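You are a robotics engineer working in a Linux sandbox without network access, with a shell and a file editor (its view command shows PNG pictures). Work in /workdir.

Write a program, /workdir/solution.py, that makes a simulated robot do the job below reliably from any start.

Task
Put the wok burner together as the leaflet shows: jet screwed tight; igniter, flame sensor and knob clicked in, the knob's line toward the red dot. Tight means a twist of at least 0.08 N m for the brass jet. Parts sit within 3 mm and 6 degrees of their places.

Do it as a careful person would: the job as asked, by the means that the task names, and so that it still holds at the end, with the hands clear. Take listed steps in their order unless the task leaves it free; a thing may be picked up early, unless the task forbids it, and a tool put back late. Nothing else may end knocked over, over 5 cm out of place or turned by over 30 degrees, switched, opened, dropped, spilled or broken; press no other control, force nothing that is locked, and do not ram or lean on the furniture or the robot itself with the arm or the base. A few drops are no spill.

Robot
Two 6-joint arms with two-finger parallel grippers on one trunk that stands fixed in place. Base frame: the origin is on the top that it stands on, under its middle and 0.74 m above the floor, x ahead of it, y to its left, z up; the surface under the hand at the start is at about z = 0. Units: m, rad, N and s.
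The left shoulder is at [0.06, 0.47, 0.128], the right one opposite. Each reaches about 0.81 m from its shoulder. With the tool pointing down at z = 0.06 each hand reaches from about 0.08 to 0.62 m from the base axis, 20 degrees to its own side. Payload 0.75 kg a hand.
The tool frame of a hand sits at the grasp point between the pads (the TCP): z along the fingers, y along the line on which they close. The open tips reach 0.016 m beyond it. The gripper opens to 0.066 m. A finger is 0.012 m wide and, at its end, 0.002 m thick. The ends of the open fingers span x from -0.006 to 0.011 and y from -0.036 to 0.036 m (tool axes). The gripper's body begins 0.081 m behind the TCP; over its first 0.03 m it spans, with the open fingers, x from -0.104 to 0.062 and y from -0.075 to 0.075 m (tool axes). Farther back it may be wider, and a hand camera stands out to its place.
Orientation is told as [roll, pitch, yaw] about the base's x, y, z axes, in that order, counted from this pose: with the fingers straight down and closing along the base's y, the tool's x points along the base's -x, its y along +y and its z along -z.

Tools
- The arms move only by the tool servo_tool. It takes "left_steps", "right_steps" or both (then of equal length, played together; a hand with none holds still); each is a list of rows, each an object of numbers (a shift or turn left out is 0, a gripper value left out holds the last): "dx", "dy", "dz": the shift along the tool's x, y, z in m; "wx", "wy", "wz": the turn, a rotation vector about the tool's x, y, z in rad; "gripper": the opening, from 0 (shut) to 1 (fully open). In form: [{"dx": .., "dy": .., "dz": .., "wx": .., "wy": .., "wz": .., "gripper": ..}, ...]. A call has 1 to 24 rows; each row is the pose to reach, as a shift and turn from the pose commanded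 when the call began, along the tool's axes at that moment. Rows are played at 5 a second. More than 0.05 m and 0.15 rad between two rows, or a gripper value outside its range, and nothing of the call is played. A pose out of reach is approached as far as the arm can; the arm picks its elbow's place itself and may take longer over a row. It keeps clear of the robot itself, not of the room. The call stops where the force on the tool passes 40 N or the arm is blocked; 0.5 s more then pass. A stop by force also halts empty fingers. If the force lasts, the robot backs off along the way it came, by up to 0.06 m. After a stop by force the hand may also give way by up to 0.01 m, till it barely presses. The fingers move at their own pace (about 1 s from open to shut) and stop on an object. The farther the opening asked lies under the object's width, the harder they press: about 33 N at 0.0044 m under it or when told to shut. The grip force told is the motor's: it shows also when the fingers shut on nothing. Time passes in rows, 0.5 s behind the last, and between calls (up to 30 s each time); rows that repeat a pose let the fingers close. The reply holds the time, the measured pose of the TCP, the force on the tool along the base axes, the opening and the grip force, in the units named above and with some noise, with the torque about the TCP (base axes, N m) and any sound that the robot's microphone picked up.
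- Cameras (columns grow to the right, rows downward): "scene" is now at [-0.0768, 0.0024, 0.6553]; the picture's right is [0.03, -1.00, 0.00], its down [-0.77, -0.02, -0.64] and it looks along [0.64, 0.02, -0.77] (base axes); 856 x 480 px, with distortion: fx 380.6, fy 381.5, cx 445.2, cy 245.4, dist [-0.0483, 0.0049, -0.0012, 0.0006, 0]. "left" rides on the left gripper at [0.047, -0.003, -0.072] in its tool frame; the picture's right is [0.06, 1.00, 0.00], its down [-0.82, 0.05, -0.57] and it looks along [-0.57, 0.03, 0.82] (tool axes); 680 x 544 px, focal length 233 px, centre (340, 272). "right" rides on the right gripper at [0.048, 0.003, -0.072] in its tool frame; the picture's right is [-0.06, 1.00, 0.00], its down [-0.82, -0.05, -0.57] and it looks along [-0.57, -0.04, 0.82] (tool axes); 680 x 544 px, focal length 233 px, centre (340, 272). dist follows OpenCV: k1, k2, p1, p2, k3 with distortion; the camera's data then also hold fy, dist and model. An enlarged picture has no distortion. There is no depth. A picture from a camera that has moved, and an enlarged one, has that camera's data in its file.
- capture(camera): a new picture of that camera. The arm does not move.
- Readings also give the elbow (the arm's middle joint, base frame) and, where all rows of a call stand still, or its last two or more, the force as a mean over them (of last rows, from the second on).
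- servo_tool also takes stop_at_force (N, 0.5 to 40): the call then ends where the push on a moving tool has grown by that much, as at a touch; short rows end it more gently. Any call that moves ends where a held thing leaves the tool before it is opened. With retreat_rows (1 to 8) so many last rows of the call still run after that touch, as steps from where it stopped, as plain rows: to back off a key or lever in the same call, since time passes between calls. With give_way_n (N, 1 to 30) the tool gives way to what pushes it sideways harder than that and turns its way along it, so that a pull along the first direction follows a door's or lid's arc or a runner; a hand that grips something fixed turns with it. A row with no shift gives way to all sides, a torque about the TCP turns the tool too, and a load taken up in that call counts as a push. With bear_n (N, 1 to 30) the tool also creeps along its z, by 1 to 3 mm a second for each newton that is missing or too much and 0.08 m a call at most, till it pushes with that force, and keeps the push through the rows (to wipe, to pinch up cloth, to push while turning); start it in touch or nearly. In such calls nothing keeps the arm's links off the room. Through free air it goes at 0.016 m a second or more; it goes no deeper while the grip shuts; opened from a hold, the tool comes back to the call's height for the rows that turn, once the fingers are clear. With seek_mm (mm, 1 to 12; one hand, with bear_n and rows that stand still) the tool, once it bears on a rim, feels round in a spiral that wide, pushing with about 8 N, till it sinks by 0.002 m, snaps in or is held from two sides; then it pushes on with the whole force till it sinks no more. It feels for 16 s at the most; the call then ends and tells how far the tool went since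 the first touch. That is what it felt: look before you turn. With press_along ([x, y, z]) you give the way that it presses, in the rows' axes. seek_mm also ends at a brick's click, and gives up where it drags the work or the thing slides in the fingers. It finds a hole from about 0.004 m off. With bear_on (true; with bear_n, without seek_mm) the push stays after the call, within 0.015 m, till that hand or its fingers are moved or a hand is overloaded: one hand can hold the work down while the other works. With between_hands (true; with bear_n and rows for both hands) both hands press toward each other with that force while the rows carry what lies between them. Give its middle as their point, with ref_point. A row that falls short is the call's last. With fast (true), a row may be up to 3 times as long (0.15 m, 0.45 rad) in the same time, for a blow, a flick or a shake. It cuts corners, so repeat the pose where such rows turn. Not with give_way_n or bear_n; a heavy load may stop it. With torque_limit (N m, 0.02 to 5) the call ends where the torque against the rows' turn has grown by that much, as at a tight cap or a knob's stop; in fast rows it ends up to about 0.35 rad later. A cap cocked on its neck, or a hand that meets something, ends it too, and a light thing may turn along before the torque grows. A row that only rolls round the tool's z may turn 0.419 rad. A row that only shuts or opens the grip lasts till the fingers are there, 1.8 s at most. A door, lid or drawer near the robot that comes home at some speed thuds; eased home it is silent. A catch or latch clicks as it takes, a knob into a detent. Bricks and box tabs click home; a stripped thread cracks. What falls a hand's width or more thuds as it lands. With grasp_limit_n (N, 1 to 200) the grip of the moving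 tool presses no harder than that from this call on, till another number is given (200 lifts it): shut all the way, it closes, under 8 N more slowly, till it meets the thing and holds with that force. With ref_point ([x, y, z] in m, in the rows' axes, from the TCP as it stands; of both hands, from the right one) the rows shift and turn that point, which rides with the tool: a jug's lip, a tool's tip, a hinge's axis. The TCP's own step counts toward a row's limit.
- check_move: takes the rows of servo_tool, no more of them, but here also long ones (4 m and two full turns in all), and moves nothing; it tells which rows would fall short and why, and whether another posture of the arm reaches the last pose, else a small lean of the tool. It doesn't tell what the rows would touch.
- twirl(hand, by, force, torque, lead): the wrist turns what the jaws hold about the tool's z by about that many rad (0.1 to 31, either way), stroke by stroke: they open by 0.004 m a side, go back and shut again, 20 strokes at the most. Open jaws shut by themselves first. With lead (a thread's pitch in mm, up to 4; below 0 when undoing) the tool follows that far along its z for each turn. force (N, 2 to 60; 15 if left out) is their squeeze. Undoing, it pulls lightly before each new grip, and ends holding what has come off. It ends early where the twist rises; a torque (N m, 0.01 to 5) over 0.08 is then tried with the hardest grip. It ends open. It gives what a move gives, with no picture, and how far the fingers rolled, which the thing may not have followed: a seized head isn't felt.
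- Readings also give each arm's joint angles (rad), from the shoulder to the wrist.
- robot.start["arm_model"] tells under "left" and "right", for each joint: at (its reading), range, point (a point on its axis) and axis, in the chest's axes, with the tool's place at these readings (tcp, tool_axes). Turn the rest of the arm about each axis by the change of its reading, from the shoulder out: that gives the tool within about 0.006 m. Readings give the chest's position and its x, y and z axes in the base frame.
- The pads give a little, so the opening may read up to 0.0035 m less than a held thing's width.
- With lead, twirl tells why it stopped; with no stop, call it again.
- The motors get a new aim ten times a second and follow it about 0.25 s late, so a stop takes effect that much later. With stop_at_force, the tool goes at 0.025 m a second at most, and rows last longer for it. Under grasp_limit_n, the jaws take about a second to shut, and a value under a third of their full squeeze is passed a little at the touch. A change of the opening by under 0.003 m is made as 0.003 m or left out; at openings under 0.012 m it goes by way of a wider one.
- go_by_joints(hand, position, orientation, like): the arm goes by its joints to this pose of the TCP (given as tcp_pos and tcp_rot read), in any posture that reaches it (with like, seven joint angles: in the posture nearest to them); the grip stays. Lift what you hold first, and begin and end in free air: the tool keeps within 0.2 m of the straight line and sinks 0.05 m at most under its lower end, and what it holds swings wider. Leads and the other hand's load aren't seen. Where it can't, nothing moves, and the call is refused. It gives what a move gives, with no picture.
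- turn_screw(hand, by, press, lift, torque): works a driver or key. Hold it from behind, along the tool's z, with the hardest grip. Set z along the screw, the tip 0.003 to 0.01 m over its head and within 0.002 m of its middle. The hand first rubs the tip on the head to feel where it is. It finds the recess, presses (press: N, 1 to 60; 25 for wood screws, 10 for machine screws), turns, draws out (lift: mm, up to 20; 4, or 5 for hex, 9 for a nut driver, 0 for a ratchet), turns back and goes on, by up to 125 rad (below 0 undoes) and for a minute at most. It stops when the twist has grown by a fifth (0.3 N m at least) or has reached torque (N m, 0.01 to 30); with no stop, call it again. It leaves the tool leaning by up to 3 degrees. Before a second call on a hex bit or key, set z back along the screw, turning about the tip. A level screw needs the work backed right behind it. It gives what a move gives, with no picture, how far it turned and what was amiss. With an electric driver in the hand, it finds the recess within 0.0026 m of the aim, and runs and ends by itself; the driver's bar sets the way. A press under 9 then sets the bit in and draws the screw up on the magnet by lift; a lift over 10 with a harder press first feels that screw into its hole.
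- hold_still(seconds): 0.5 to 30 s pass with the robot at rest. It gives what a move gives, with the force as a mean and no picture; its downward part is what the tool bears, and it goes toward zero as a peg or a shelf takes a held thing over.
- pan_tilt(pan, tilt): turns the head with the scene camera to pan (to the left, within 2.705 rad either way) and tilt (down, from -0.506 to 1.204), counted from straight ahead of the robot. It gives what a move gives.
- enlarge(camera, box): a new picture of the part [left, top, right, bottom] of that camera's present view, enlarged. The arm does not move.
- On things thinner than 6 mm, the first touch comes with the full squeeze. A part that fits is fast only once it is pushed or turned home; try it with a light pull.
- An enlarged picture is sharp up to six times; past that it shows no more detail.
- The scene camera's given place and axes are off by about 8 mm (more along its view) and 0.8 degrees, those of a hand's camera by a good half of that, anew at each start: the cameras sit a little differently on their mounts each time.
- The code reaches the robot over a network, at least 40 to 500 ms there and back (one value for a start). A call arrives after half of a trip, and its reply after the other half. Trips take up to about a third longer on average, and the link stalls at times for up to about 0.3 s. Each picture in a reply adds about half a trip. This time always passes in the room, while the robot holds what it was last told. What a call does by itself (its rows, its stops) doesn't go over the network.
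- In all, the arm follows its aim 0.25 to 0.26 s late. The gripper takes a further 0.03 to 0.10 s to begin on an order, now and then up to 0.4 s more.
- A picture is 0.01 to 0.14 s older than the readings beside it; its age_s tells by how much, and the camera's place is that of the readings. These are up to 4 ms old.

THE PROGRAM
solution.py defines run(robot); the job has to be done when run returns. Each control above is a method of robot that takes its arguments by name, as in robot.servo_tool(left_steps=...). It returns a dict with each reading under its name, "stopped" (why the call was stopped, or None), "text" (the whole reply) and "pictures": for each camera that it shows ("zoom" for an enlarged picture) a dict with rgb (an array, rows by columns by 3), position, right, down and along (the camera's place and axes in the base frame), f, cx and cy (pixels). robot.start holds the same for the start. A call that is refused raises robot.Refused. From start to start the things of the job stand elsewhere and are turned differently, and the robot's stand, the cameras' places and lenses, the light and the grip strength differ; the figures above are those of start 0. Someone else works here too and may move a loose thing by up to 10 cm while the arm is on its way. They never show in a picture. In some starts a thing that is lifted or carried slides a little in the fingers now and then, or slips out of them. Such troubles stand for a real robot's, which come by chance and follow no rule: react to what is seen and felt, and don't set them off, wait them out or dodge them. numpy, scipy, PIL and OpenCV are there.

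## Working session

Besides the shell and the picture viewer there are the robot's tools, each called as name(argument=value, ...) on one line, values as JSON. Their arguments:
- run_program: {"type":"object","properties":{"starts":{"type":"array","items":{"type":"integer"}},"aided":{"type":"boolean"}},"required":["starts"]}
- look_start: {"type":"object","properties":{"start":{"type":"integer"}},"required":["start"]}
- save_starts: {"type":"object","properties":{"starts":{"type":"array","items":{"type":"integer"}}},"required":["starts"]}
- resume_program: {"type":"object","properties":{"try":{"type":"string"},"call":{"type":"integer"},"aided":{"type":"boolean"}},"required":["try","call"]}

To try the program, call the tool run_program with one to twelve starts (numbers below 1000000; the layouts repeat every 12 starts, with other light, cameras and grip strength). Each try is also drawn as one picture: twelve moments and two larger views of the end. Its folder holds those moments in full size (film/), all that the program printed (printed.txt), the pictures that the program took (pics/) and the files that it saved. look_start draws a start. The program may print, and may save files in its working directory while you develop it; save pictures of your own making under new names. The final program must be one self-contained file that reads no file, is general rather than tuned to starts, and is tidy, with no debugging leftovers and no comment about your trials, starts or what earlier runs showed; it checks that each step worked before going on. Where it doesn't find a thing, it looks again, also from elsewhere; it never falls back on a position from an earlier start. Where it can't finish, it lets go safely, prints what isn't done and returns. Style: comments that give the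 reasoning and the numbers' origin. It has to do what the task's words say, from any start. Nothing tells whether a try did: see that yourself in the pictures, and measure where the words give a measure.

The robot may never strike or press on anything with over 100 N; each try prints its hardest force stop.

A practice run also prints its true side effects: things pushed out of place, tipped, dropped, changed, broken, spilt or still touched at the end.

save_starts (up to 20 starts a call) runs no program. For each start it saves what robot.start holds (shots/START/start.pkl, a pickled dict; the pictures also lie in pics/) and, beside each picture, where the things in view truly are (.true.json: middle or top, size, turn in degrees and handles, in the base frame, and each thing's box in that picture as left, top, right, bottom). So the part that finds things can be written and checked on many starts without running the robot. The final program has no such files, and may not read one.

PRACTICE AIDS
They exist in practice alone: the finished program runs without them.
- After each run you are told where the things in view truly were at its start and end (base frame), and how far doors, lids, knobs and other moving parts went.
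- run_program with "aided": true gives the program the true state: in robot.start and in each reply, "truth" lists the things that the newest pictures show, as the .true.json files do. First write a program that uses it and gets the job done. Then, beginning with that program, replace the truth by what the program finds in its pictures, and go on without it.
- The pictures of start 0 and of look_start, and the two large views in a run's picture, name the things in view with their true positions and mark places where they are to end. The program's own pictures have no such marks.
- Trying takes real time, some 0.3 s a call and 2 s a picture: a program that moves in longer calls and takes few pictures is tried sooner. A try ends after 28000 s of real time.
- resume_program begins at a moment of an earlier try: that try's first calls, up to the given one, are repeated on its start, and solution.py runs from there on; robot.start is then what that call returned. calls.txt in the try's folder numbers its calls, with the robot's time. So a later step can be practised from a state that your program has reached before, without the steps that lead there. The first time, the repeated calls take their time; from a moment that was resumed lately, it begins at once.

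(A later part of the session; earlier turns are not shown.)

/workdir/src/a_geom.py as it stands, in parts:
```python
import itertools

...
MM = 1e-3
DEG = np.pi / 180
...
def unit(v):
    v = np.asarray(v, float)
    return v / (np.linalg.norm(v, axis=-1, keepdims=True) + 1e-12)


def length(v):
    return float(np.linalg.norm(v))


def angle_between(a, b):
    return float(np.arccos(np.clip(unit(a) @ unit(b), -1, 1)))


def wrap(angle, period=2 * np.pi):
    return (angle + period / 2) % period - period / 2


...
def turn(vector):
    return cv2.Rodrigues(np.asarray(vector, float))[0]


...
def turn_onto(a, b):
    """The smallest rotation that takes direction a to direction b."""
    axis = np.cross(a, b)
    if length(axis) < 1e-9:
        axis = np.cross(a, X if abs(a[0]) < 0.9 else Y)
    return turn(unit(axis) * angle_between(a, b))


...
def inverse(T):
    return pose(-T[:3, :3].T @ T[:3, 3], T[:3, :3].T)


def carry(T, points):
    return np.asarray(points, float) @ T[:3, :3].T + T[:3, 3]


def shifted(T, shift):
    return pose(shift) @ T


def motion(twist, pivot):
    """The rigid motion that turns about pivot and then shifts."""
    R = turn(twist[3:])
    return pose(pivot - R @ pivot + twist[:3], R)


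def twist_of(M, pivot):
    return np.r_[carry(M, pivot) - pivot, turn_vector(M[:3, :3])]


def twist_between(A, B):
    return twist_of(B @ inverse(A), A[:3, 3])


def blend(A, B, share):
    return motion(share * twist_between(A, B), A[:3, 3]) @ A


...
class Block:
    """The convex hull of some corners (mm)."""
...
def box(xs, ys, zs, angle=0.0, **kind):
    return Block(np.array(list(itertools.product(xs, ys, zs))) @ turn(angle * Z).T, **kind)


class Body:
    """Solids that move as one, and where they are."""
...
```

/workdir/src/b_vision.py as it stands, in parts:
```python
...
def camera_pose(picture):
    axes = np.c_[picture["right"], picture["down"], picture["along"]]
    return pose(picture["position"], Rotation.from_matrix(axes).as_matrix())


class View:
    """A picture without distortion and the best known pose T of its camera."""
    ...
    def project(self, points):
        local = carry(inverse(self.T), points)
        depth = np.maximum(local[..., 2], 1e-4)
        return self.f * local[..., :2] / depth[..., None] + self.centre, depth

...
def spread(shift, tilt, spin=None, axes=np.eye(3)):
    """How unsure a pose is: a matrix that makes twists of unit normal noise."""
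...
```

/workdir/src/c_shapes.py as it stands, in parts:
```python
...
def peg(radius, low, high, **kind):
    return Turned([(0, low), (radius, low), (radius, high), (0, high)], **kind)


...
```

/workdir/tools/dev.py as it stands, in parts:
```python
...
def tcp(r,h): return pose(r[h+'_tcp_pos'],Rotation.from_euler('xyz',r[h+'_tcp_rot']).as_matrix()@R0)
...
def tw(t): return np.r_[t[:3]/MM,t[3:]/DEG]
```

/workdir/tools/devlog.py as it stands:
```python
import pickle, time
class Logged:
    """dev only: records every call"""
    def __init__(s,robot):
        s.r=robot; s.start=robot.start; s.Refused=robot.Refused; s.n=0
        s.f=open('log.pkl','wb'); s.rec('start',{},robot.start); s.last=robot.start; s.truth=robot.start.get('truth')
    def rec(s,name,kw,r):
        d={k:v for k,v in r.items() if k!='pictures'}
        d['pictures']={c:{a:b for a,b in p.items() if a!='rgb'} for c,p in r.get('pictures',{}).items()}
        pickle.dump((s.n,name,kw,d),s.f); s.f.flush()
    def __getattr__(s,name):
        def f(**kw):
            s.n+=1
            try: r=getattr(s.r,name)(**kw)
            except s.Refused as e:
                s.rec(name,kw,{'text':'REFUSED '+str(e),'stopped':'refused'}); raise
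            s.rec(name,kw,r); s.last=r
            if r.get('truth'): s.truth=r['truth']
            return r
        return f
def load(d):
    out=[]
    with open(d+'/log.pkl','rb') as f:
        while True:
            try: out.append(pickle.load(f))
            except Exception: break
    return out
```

```bash
cd /workdir
cat >> src/c_shapes.py <<'EOF'
# The hand's frame has its origin midway between the fingertips and the axes of the tool.
OPEN = 0.066
TIP_HALF_WIDTH = 4.9 * MM


def finger_piece(gap, side, sections):
    """Sections are (z, x from, x to, y from, y to), y counted from the tip's inner face."""
    return Block([(x, side * (gap / 2 / MM + y), z) for z, x0, x1, y0, y1 in sections
                  for x in (x0, x1) for y in (y0, y1)], creases=False)


@functools.lru_cache(None)
def finger_ends(gap):
    sections = (0, -4.9, 4.9, -0.2, 1.4), (-45, -23.5, 15.5, 5.1, 16.8)
    return [finger_piece(gap, side, sections) for side in (1, -1)]


@functools.lru_cache(None)
def hand_rest(gap):
    """The fingers' roots, the rail, the two cameras and the wrist, with a little to spare."""
    sections = ((-42, -23.5, 16, 4, 18), (-62, -32, 29, 4, 28), (-75, -32, 29, 5, 29),
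                (-97, -23, 21, 5, 29))
    return [finger_piece(gap, side, sections) for side in (1, -1)] + [
        box((-34, 26), (-76, 76), (-124, -94)), box((20, 62), (-13, 13), (-101, -76)),
        box((-108, -52), (-23, 23), (-158, -106)), box((-54, 22), (-24, 24), (-205, -120))]


def gripper(T, gap):
    gap = round(gap, 3)
    return Body(finger_ends(gap) + hand_rest(gap), T)


EOF
sed -i 's/^import itertools/import functools\nimport itertools/' src/a_geom.py
cat > src/d_arm.py <<'EOF'
# ----------------------------------------------------------------------------- an arm

class Trouble(Exception):
    """A step did not work out; the message tells what was seen or felt."""


DOWN = np.diag([-1.0, 1.0, -1.0])       # the tool's axes at roll = pitch = yaw = 0
JOINTS = [0, 1, 3, 4, 5, 6]             # of the seven readings, the third is no joint
# Rows stay a little under the 0.05 m and 0.15 rad that servo_tool takes.
ROW_SHIFT, ROW_TURN, ROWS = 0.047, 0.143, 24
STIFFNESS = np.array([43, 265, 227, 78, 37, 10.4])      # of the joints' servos, N m / rad


def tool_axes(yaw, lean=0.0):
    """Fingers down, then leaning toward the heading yaw."""
    return turn(yaw * Z) @ turn(-lean * Y) @ DOWN


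class Chain:
    """The kinematics of one arm, from the robot's own model."""

    def __init__(self, start, name):
        model, chest = start["arm_model"][name], np.array(start["chest position"])
        self.zero = np.array(model["at"])[JOINTS]
        self.low, self.high = np.array(model["range"])[JOINTS].T
        self.points = np.array(model["point"])[JOINTS] + chest
        self.axes = unit(np.array(model["axis"])[JOINTS])
        axes = Rotation.from_matrix(np.array(model["tool_axes"]).T).as_matrix()
        self.tcp = pose(np.array(model["tcp"]) + chest, axes)
        self.shoulder = self.points[1]

    def links(self, q):
        """The tool's pose, and a point and the direction of each joint's axis."""
        M, points, axes = np.eye(4), [], []
        for point, axis, angle in zip(self.points, self.axes, q - self.zero):
            points.append(carry(M, point))
            axes.append(M[:3, :3] @ axis)
            R = turn(axis * angle)
            M = M @ pose(point - R @ point, R)
        return M @ self.tcp, np.array(points), np.array(axes)

    def forward(self, q):
        return self.links(q)[0]

    def jacobian(self, q, point):
        _, points, axes = self.links(q)
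        return np.c_[np.cross(axes, point - points), axes].T

    def gravity(self, q):
        """The weight's torque on each joint. Rough masses do: Lag scales the result."""
        T, p, axes = self.links(q)
        masses = ((0.8, 0.3 * p[1] + 0.7 * p[2], 2), (1.1, 0.3 * p[2] + 0.7 * p[4], 3),
                  (0.8, (p[4] + T[:3, 3]) / 2, 5))
        return sum((np.cross(at - p, -9.8 * mass * Z) * axes).sum(1) * (np.arange(6) < bearers)
                   for mass, at, bearers in masses)

    def solve(self, poses):
        """Joint angles for many tool poses, elbow up and wrist unflipped; NaN out of reach.
        The last three axes meet in a point, which splits the problem in two."""
        def about(axis, angles):
            return Rotation.from_rotvec(np.nan_to_num(angles)[:, None] * axis).as_matrix()

        def swing(axis, a, b):
            a, b = (v - np.multiply.outer(v @ axis, axis) for v in (a, b))
            return np.arctan2(np.cross(a, b) @ axis, (a * b).sum(-1))

        def undo(R, v):
            return np.einsum("nji,nj->ni", R, v)

        a, wrist = self.axes, self.points[4]
        upper, fore = self.points[2] - self.shoulder, wrist - self.points[2]
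        to = (poses @ np.r_[carry(inverse(self.tcp), wrist), 1])[:, :3] - self.shoulder
        waist = swing(a[0], np.cross(a[1], Z), to)
        cosine = ((to * to).sum(1) - upper @ upper - fore @ fore) / 2 / length(upper) / length(fore)
        elbow = np.arccos(cosine.clip(-1, 1)) - swing(a[2], upper, fore)
        lift = swing(a[1], upper + about(a[2], elbow) @ fore, undo(about(a[0], waist), to))
        R = about(a[0], waist) @ about(a[1], lift) @ about(a[2], elbow)
        R = R.transpose(0, 2, 1) @ poses[:, :3, :3] @ self.tcp[:3, :3].T
        sense = np.sign(swing(a[4], a[3], a[5]))
        roll = swing(a[3], a[4], sense * np.cross(a[3], R @ a[5]))
        pitch = swing(a[4], a[5], undo(about(a[3], roll), R @ a[5]))
        spin = swing(a[5], a[4], undo(about(a[3], roll) @ about(a[4], pitch), R @ a[4]))
        q = wrap(self.zero + np.c_[waist, lift, elbow, roll, pitch, spin])
        return np.where(abs(cosine)[:, None] < 1, q, np.nan)

    def discomfort(self, q):
        """0 for an easy posture, growing toward a stretched or folded elbow, a straight
        wrist and the joints' ends; infinite where the arm cannot be steered any more."""
        room = np.minimum(q - self.low, self.high - q)
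        upper, fore = self.points[2] - self.shoulder, self.points[4] - self.points[2]
        bend = angle_between(upper, fore) + q[:, 2] - self.zero[2]
        tight = np.c_[room / 0.3, bend / 0.8, q[:, 4] / 0.6, (2.9 - bend) / 0.5,
                      (2.2 - abs(q[:, 3])) / 0.9]
        cost = ((1 - tight).clip(0) ** 2).sum(1)
        return np.where((tight > 0.25).all(1), 4 * cost, np.inf)


class Estimate:
    """Unknown weights of a linear model, learnt measurement by measurement (Kalman)."""

    def __init__(self, mean, deviation):
        self.mean, self.cover = np.array(mean, float), np.diag(np.square(deviation, dtype=float))

    def learn(self, rows, values, noise):
        gain = self.cover @ rows.T @ np.linalg.inv(rows @ self.cover @ rows.T + noise)
        self.mean += gain @ (values - rows @ self.mean)
        self.cover -= gain @ rows @ self.cover


class Lag:
    """How far a joint's command has to lead the joint: a sag under the arm's weight, and a
    friction that grows with that load and changes sides with the way the joint moves."""

    # Per joint, in mrad: offset, sag per N m, friction, friction per N m; typical values
    # of these arms, which each move then corrects.
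    TYPICAL = ((0, 0, 2.5, 0), (0, -2.8, 5, 1.6), (0, -1.6, 6, 1), (0, -6, 2, 1), (0, -15, 3, 5),
               (0, 0, 3, 0))
    DOUBT = ((1, 0, 1, 0), (3, 0.7, 2, 0.5), (3, 0.7, 2, 0.5), (1, 5, 1, 2), (2, 8, 1.5, 3),
             (1, 0, 1.5, 0))

    def __init__(self):
        self.joints = [Estimate(*values) for values in zip(self.TYPICAL, self.DOUBT)]

    @staticmethod
    def terms(torques, ways):
        return np.c_[np.ones(6), torques, ways, ways * abs(torques)]

    def lead(self, torques, ways):
        return (self.terms(torques, ways) * [joint.mean for joint in self.joints]).sum(1) / 1000

    def learn(self, torques, ways, leads, moved):
        for joint, terms, lead, counts in zip(self.joints, self.terms(torques, ways), leads, moved):
            if counts:
                joint.cover[0, 0] += 0.7 ** 2       # a load taken up shifts the offset
                joint.learn(terms[None], [1000 * lead], [[1.0]])


class Arm:
    """One arm with its hand. All poses are true ones of the fingertips' frame, in the frame
    in which the head saw the burner; the motors' readings are corrected to that."""

    def __init__(self, robot, name):
        self.robot, self.name, self.side = robot, name, 1 if name == "left" else -1
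        self.chain, self.lag = Chain(robot.start, name), Lag()
        self.read(robot.start)
        self.command = self.chain.forward(self.q)
        self.aim, self.ways, self.sounds = self.q.copy(), np.zeros(6), ""
        self.camera = inverse(self.command) @ camera_pose(robot.start["pictures"][name])
        self.tips = pose((0.003, 0, 0.016))
        size = self.error_terms(self.q).shape[1]
        self.errors = Estimate(np.zeros(size), np.ones(size))

    # -- where the hand is

    def read(self, reply):
        # The angles come in steps of 1.5 mrad, the tool's place to 0.1 mm: use both.
        q = np.array(reply[self.name + "_joint angles"])[JOINTS]
        place = self.chain.forward(q)[:3, 3]
        J = self.chain.jacobian(q, place)[:3]
        miss = reply[self.name + "_tcp_pos"] - place
        self.q = q + J.T @ np.linalg.solve(J @ J.T + 0.2 ** 2 * np.eye(3), miss)
        self.gap = reply[self.name + "_width"]
        self.reply = reply

    def error_terms(self, q):
        """How the hand's true pose differs from the read one, per unit of each likely cause:
        joint offsets and their change with the angle, bending, the hand's and the foot's seat."""
        T = self.chain.forward(q) @ self.tips
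        J = self.chain.jacobian(q, T[:3, 3])
        foot = np.eye(6)
        foot[:3, 3:] = np.cross(np.eye(3), T[:3, 3] - self.chain.shoulder).T
        return np.hstack([spread(8 * MM, 0.3 * DEG), foot[:, 3:] * 0.8 * DEG, J * 1.5 * DEG,
                          J * np.sin(q) * 0.5 * DEG, J * np.cos(q) * 0.5 * DEG,
                          J * self.chain.gravity(q) / STIFFNESS * 0.3,
                          spread(4 * MM, 0.7 * DEG, 3 * DEG, T[:3, :3])])

    def correction(self, q):
        tips = (self.chain.forward(q) @ self.tips)[:3, 3]
        return motion(self.error_terms(q) @ self.errors.mean, tips)

    def pose_at(self, q):
        return self.correction(q) @ self.chain.forward(q) @ self.tips

    @property
    def pose(self):
        return self.pose_at(self.q)

    def doubt(self):
        terms = self.error_terms(self.q)
        floor = spread(0.7 * MM, 0.25 * DEG) ** 2
        return np.linalg.cholesky(terms @ self.errors.cover @ terms.T + floor)

    def seen_at(self, T, cover):
        """Learns from a true pose. The plain offsets may drift, so the last look counts most."""
        self.errors.cover[:6, :6] += np.diag([0.05] * 3 + [0.3] * 3) ** 2
        twist = twist_between(self.chain.forward(self.q) @ self.tips, T)
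        self.errors.learn(self.error_terms(self.q), twist,
                          9 * cover + spread(0.15 * MM, 0.05 * DEG) ** 2)

    def joints_for(self, poses):
        """Joint angles for many poses, to a few mm: enough to choose among them."""
        tips = inverse(self.chain.forward(self.q)) @ self.pose
        return self.chain.solve(np.asarray(poses) @ inverse(tips))

    def solve(self, T):
        q = self.q
        for _ in range(3):
            goal = inverse(self.correction(q)) @ T @ inverse(self.tips)
            # At the very end of its reach the hand leans outward by up to 6 degrees.
            axis = np.cross(unit(goal[:3, 3] - self.chain.shoulder), Z)
            leans = [motion(np.r_[0, 0, 0, axis * lean * DEG], carry(goal, self.tips[:3, 3])) @ goal
                     for lean in np.arange(0, 6.1, 0.5)]
            options = self.chain.solve(np.array(leans))
            usable = np.isfinite(self.chain.discomfort(options))
            usable[0] |= not usable.any() and bool(
                (options[0] > self.chain.low).all() and (options[0] < self.chain.high).all())
            if not usable.any():
                raise Trouble(f"the {self.name} hand does not reach {T[:3, 3].round(3)}")
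            q = options[usable.argmax()]
        return q

    def body(self):
        return gripper(self.pose, self.gap)

    def limbs(self):
        """Upper arm and forearm as rods, for what they hide."""
        points = self.chain.links(self.q)[1]
        return [Body([peg(38, -25, length(b - a) / MM + 25)], pose(a, turn_onto(Z, unit(b - a))))
                for a, b in ((points[1], points[2]), (points[2], points[4]))]

    # -- moving it

    def call(self, control, **arguments):
        reply = getattr(self.robot, control)(**arguments)
        self.read(reply)
        return reply

    def send(self, aims, gap=None, **options):
        """Plays joint commands as rows of servo_tool, split to its limits."""
        poses, before, last = [], self.aim, self.command
        for aim in aims:
            T = self.chain.forward(aim)
            step = twist_between(last, T)
            count = int(max(length(step[:3]) / ROW_SHIFT, length(step[3:]) / ROW_TURN)) + 1
            between = [before + (aim - before) * k / count for k in range(1, count + 1)]
            poses += [(q, blend(last, T, (k + 1) / count)) for k, q in enumerate(between)]
            before, last = aim, T
        for first in range(0, len(poses), ROWS):
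            rows = []
            for aim, T in poses[first:first + ROWS]:
                step = twist_of(inverse(self.command) @ T, np.zeros(3))
                rows.append(dict(zip(("dx", "dy", "dz", "wx", "wy", "wz"), step.tolist())))
            if gap is not None:
                rows[0]["gripper"] = float(np.clip(gap / OPEN, 0, 1))
            reply = self.call("servo_tool", **{self.name + "_steps": rows}, **options)
            self.aim, self.command = aim, T
            if reply["stopped"]:
                self.lose_command()
                raise Trouble(f"the {self.name} arm was stopped: {reply['stopped']}")

    def lose_command(self):
        """After a stop the robot holds the arm about where it is."""
        self.ways = np.zeros(6)
        self.aim = self.q + self.lag.lead(self.chain.gravity(self.q), self.ways)
        self.command = self.chain.forward(self.aim)

    def jump(self, q):
        """Goes by the joints. That also makes the commanded pose known again exactly."""
        T = self.chain.forward(q)
        angles = Rotation.from_matrix(T[:3, :3] @ DOWN).as_euler("xyz")
        self.call("go_by_joints", hand=self.name, position=T[:3, 3].tolist(),
                  orientation=angles.tolist(), like=np.insert(q, 2, 0).tolist())
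        self.aim, self.command, self.ways = q.copy(), T, np.zeros(6)

    def leading(self, path):
        """The commands under which the joints really run along the path."""
        aims, before = [], self.q
        for q in path:
            self.ways = np.where(abs(q - before) > 0.0005, np.sign(q - before), self.ways)
            aims.append(q + self.lag.lead(self.chain.gravity(q), self.ways))
            before = q
        return aims

    def follow(self, path, gap=None):
        """Runs along a path of joint angles through free air, and learns from where it ends."""
        start = self.q
        self.send(self.leading(path), gap)
        last = path[-2] if len(path) > 1 else start
        moved = (self.ways * (self.q - start) > 0.002) | (abs(path[-1] - last) > 0.01)
        self.lag.learn(self.chain.gravity(self.q), self.ways, self.aim - self.q, moved)

    def settle(self, T, within, tries=4):
        """Nudges the joints that stick short of the pose, or have run past it."""
        goal = self.solve(T)
        for _ in range(tries):
            miss = twist_between(self.pose, self.pose_at(goal))
            if length(miss[:3]) < within and length(miss[3:]) < 0.6 * DEG + 5 * within:
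                break
            torques, short = self.chain.gravity(self.q), goal - self.q
            ways = np.where(abs(short) > 0.0006, np.sign(short), self.ways)
            # A joint that turns back crosses its friction first; rather too little than too much.
            back = goal + self.lag.lead(torques, 0.93 * ways)
            on = self.aim + short * (abs(short) > 0.0006)
            aim, self.ways, before = np.where(ways == self.ways, on, back), ways, self.q
            self.send([aim])
            self.lag.learn(torques, ways, aim - self.q, ways * (self.q - before) > 0.001)

    def line(self, A, B, step=0.02):
        """Joint angles along the straight way from pose A to pose B."""
        twist = twist_between(A, B)
        count = int(max(length(twist[:3]) / step, length(twist[3:]) / (5 * step))) + 1
        return [self.solve(blend(A, B, k / count)) for k in range(1, count + 1)]

    def move(self, T, within=None, step=0.02, gap=None):
        path = self.line(self.pose, T, step)
        if abs(np.diff([self.q] + path, axis=0)).max() > 1:
            raise Trouble(f"the {self.name} wrist would have to flip")
        self.follow(path, gap)
        if within:
            self.settle(T, within)

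    def swing(self, start, goal):
        """Joint angles from one posture to another, gently at both ends."""
        poses = [self.chain.forward(start + (goal - start) * k / 8) for k in range(9)]
        twists = [twist_between(A, B) for A, B in zip(poses, poses[1:])]
        rows = 8 * max(max(length(t[:3]) / ROW_SHIFT, length(t[3:]) / ROW_TURN) for t in twists)
        speeds = np.r_[0.5, np.ones(int(1.05 * rows)), 0.5]
        return [start + (goal - start) * share for share in speeds.cumsum() / speeds.sum()]

    def grip(self, gap, **options):
        self.send([self.aim], gap, **options)


EOF
cat > solution.py <<'EOF'
exec(open('/workdir/tools/dev.py').read())
from devlog import Logged
import time
def run(robot):
    robot=Logged(robot); t0=time.time()
    arms=[Arm(robot,h) for h in('left','right')]
    for a in arms: a.jump(a.solve(pose((0.25,a.side*0.55,0.33),tool_axes(0))))
    robot.pan_tilt(pan=0,tilt=0.95)
    p=robot.capture(camera='scene')['pictures']['scene']; v=View(p,camera_pose(p))
    for x0,x1 in((0.08,0.34),(0.3,0.68)):
        for y0,y1 in((-.58,-.14),(-.18,.24),(.2,.64)):
            px=v.project(np.array(list(itertools.product((x0,x1),(y0,y1),(0,.04)))))[0]
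            robot.enlarge(camera='scene',box=np.r_[px.min(0).clip(0),np.minimum(px.max(0),v.size)].round().astype(int).tolist())
    B=np.array([t['centre'] for t in robot.start['truth'] if 'base' in t['name']][0])
    out=open('out.txt','w')
    for a in arms:
        for d,yaw,lean in [((-.02,.24,.15),-1.3,.95),((0,.04,.12),-.8,.4),((-.08,.08,.1),0.3,0)]:
            T=pose(B+np.array(d)*[1,a.side,1],tool_axes(yaw*a.side,lean))
            a.follow(a.swing(a.q,a.solve(T))); print('swing',tw(twist_between(a.pose,T)),file=out)
            robot.capture(camera=a.name)
            if yaw==-.8:
                robot.enlarge(camera=a.name,box=[220,180,460,372])
                for s in[(0,0,-.02),(.002,.002,.003)]:
                    T=shifted(T,s); a.move(T); print('move',tw(twist_between(a.pose,T)),file=out)
                    for k in range(2): a.settle(T,.0003,1); print('  settle',tw(twist_between(a.pose,T)),file=out)
        a.follow(a.swing(a.q,a.solve(pose(B+np.array((-.02,.24*a.side,.15)),tool_axes(-1.3*a.side,.95)))))
        print([j.mean for j in a.lag.joints],file=out)
    print('wall',round(t0),round(time.time()-t0))
EOF
cat > /tmp/t.py <<'EOF'
exec(open('/workdir/tools/dev.py').read())
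class R: pass
import time
for s in (0,1):
  r=R(); r.start=pickle.load(open(f'shots/{s}/start.pkl','rb'))
  for h in('left','right'):
    a=Arm(r,h); q=a.q+np.random.uniform(-.6,.6,(200,6)); T=np.array([a.chain.forward(x) for x in q]); e=abs(a.chain.solve(T)-q).max(1); t=time.time(); a.solve(a.pose); print(np.median(e)*1e3,np.nanmax(e)*1e3,time.time()-t)
EOF
python3 /tmp/t.py
```

```text
0.12233444567866236 0.9099868305457726 0.005705118179321289
0.08706353723025861 0.7053735551771911 0.005670785903930664
nan 308.57055077308956 0.0076639652252197266
0.11255414656752283 2.3086738774842352 0.007238864898681641
```

```bash
cd /workdir && sed -i 's/sense = np.sign(swing(a\[4\], a\[3\], a\[5\]))/sense = np.sign(swing(a[4], a[3], a[5]) * self.zero[4])/' src/d_arm.py
```

```text
(no output)
```

run_program(starts=[121,131], aided=true)

```text
start 121: the program ran to its end; ended at 56 s after 38 calls; force stops 0; side effects: none; picture: runs/007_start121/film.png
truly, at the start (base frame, m): grey mixing tube middle [0.161, 0.212, 0.017], turned 65.0 degrees; grey burner head middle [0.421, 0.197, 0.021], turned -88.0 degrees; large brass flame ring middle [0.371, 0.375, 0.016], turned 107.0 degrees; black cover ring middle [0.222, 0.336, 0.015], turned 82.0 degrees; small brass crown middle [0.334, -0.199, 0.018], turned 172.0 degrees; black centre disc middle [0.371, -0.3, 0.016], turned 41.0 degrees; black pan support arm middle [0.462, -0.207, 0.048], turned 2.0 degrees; black pan support arm middle [0.464, -0.267, 0.048], turned 2.0 degrees; black pan support arm middle [0.466, -0.327, 0.048], turned 2.0 degrees; black pan support arm middle [0.469, -0.387, 0.048], turned 2.0 degrees; green bezel middle [0.344, -0.397, 0.02], turned -88.0 degrees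; brass jet middle [0.164, -0.091, 0.006], turned -74.0 degrees; white igniter middle [0.327, -0.443, 0.015], turned 12.0 degrees; copper flame sensor middle [0.18, -0.323, 0.003], turned 136.0 degrees; black control knob middle [0.268, -0.467, 0.015], turned 96.0 degrees; steel burner base middle [0.359, -0.021, 0.041], turned -88.0 degrees
truly, at the end (base frame, m): grey mixing tube middle [0.161, 0.212, 0.017], turned 65.0 degrees; grey burner head middle [0.421, 0.197, 0.021], turned -88.0 degrees; large brass flame ring middle [0.371, 0.375, 0.016], turned 107.0 degrees; black cover ring middle [0.222, 0.336, 0.015], turned 82.0 degrees; small brass crown middle [0.334, -0.199, 0.018], turned 172.0 degrees; black centre disc middle [0.371, -0.3, 0.016], turned 41.0 degrees; black pan support arm middle [0.462, -0.207, 0.048], turned 2.0 degrees; black pan support arm middle [0.464, -0.267, 0.048], turned 2.0 degrees; black pan support arm middle [0.466, -0.327, 0.048], turned 2.0 degrees; black pan support arm middle [0.469, -0.387, 0.048], turned 2.0 degrees; green bezel middle [0.344, -0.397, 0.02], turned -88.0 degrees; brass jet middle [0.164, -0.091, 0.006], turned -74.0 degrees; white igniter middle [0.327, -0.443, 0.015], turned 12.0 degrees; copper flame sensor middle [0.18, -0.323, 0.003], turned 136.0 degrees; black control knob middle [0.268, -0.467, 0.015], turned 96.0 degrees; steel burner base middle [0.359, -0.021, 0.041], turned -88.0 degrees
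wall 1799023509 50

start 131: the program ran to its end; ended at 46 s after 37 calls; force stops 0; side effects: none; picture: runs/007_start131/film.png
truly, at the start (base frame, m): grey mixing tube middle [0.268, 0.142, 0.025], turned -45.0 degrees; grey burner head middle [0.389, 0.184, 0.024], turned -165.0 degrees; large brass flame ring middle [0.417, 0.337, 0.018], turned 180.0 degrees; black cover ring middle [0.265, 0.359, 0.018], turned 96.0 degrees; small brass crown middle [0.326, -0.237, 0.021], turned -86.0 degrees; black centre disc middle [0.561, -0.435, 0.009], turned 59.0 degrees; black pan support arm middle [0.455, -0.218, 0.051], turned 4.0 degrees; black pan support arm middle [0.459, -0.278, 0.051], turned 4.0 degrees; black pan support arm middle [0.463, -0.338, 0.051], turned 4.0 degrees; black pan support arm middle [0.467, -0.398, 0.051], turned 4.0 degrees; green bezel middle [0.343, -0.411, 0.022], turned -86.0 degrees; brass jet middle [0.205, -0.309, 0.02], turned 73.0 degrees; white igniter middle [0.212, -0.233, 0.018], turned -43.0 degrees; copper flame sensor middle [0.154, -0.372, 0.006], turned -178.0 degrees; black control knob middle [0.232, -0.47, 0.023], turned -76.0 degrees; steel burner base middle [0.346, -0.035, 0.044], turned -86.0 degrees
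truly, at the end (base frame, m): grey mixing tube middle [0.268, 0.142, 0.025], turned -45.0 degrees; grey burner head middle [0.389, 0.184, 0.024], turned -165.0 degrees; large brass flame ring middle [0.417, 0.337, 0.018], turned 180.0 degrees; black cover ring middle [0.265, 0.359, 0.018], turned 96.0 degrees; small brass crown middle [0.326, -0.237, 0.021], turned -86.0 degrees; black centre disc middle [0.561, -0.435, 0.009], turned 59.0 degrees; black pan support arm middle [0.455, -0.218, 0.051], turned 4.0 degrees; black pan support arm middle [0.459, -0.278, 0.051], turned 4.0 degrees; black pan support arm middle [0.463, -0.338, 0.051], turned 4.0 degrees; black pan support arm middle [0.467, -0.398, 0.051], turned 4.0 degrees; green bezel middle [0.343, -0.411, 0.022], turned -86.0 degrees; brass jet middle [0.205, -0.309, 0.02], turned 73.0 degrees; white igniter middle [0.212, -0.233, 0.018], turned -43.0 degrees; copper flame sensor middle [0.154, -0.372, 0.006], turned -178.0 degrees; black control knob middle [0.232, -0.47, 0.023], turned -76.0 degrees; steel burner base middle [0.346, -0.035, 0.044], turned -86.0 degrees
wall 1799023508 44
```

```bash
cd /workdir; cat runs/*start121/out.txt
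```

```text
swing [ 0.02 -1.29  1.45 -0.27 -0.34  0.05]
swing [-1.38  2.53 -3.78  0.73  0.4   0.36]
move [0.07 1.27 0.2  0.44 0.15 0.1 ]
  settle [-0.03 -0.3   0.69 -0.15 -0.    0.04]
  settle [ 0.27  0.17  0.11 -0.06 -0.    0.07]
move [-0.69 -0.95  0.56 -0.02 -0.04  0.04]
  settle [-0.32 -1.12  0.75 -0.22  0.07 -0.02]
  settle [ 0.65 -1.    0.69 -0.17 -0.12 -0.36]
swing [ 0.88  0.98 -0.96  0.22  0.31 -0.05]
[array([1.88, 0.  , 2.43, 0.  ]), array([-5.94, -2.26,  7.73,  1.3 ]), array([ 2.26, -1.22,  5.15,  0.46]), array([ -0.4 , -15.05,   3.36,   1.7 ]), array([-1.83,  7.78,  5.69, -4.73]), array([-0.63,  0.  ,  5.68,  0.  ])]
swing [-0.5   0.53  2.14  0.41 -0.27  0.11]
swing [-1.26 -0.25 -3.61 -0.61  0.29 -0.21]
move [0.28 0.77 0.38 0.23 0.13 0.38]
  settle [ 0.35 -2.54 -1.83 -0.27  0.11 -0.15]
  settle [-0.63 -0.08  1.55  0.06  0.12 -0.12]
move [-0.47  1.75  0.83  0.16  0.05 -0.19]
  settle [-0.43  0.53 -0.83  0.16 -0.45  0.39]
  settle [ 0.58  0.89 -1.07  0.27  0.02 -0.37]
swing [-0.35 -2.53 -1.39 -0.39  0.29  0.16]
[array([-1.73,  0.  ,  3.13,  0.  ]), array([-4.52, -2.11,  3.62,  1.62]), array([ 2.18, -1.6 ,  3.85,  0.77]), array([ -1.18, -12.06,   2.39,   1.45]), array([  1.15, -15.89,   3.09,   6.34]), array([1.03, 0.  , 4.63, 0.  ])]
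```

```bash
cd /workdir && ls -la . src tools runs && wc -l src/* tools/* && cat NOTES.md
```

```text
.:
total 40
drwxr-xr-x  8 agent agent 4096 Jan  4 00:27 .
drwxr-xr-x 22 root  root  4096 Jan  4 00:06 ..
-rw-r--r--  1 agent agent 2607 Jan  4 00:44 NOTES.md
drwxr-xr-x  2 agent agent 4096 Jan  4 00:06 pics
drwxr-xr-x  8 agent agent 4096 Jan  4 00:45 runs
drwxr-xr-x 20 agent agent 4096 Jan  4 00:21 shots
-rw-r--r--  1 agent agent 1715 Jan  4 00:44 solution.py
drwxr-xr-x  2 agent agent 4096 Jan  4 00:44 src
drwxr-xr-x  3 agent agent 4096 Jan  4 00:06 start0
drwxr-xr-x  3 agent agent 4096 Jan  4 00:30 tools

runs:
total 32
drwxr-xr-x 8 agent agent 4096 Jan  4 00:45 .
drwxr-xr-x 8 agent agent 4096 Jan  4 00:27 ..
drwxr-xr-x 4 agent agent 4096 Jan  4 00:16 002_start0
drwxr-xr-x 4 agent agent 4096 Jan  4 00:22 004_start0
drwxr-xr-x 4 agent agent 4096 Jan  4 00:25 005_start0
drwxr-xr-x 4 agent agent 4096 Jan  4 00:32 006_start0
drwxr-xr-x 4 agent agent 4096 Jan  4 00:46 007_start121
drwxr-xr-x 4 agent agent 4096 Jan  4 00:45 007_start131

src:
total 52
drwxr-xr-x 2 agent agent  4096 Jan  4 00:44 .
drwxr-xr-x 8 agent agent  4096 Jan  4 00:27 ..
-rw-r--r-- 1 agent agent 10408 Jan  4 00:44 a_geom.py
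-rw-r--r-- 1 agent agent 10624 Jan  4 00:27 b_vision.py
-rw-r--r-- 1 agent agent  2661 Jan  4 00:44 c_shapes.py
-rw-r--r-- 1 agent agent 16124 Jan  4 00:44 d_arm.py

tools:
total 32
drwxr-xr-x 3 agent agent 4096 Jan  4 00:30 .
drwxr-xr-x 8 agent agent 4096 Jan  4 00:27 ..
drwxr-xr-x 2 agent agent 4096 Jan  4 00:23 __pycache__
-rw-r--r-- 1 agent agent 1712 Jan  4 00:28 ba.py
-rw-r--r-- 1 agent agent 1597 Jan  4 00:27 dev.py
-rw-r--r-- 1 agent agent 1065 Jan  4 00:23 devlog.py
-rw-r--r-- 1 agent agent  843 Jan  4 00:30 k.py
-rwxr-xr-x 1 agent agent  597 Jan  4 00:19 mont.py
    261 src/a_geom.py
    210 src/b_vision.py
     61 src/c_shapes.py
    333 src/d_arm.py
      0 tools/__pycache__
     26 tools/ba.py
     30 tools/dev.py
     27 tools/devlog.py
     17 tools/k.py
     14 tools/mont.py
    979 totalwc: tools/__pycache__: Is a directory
```

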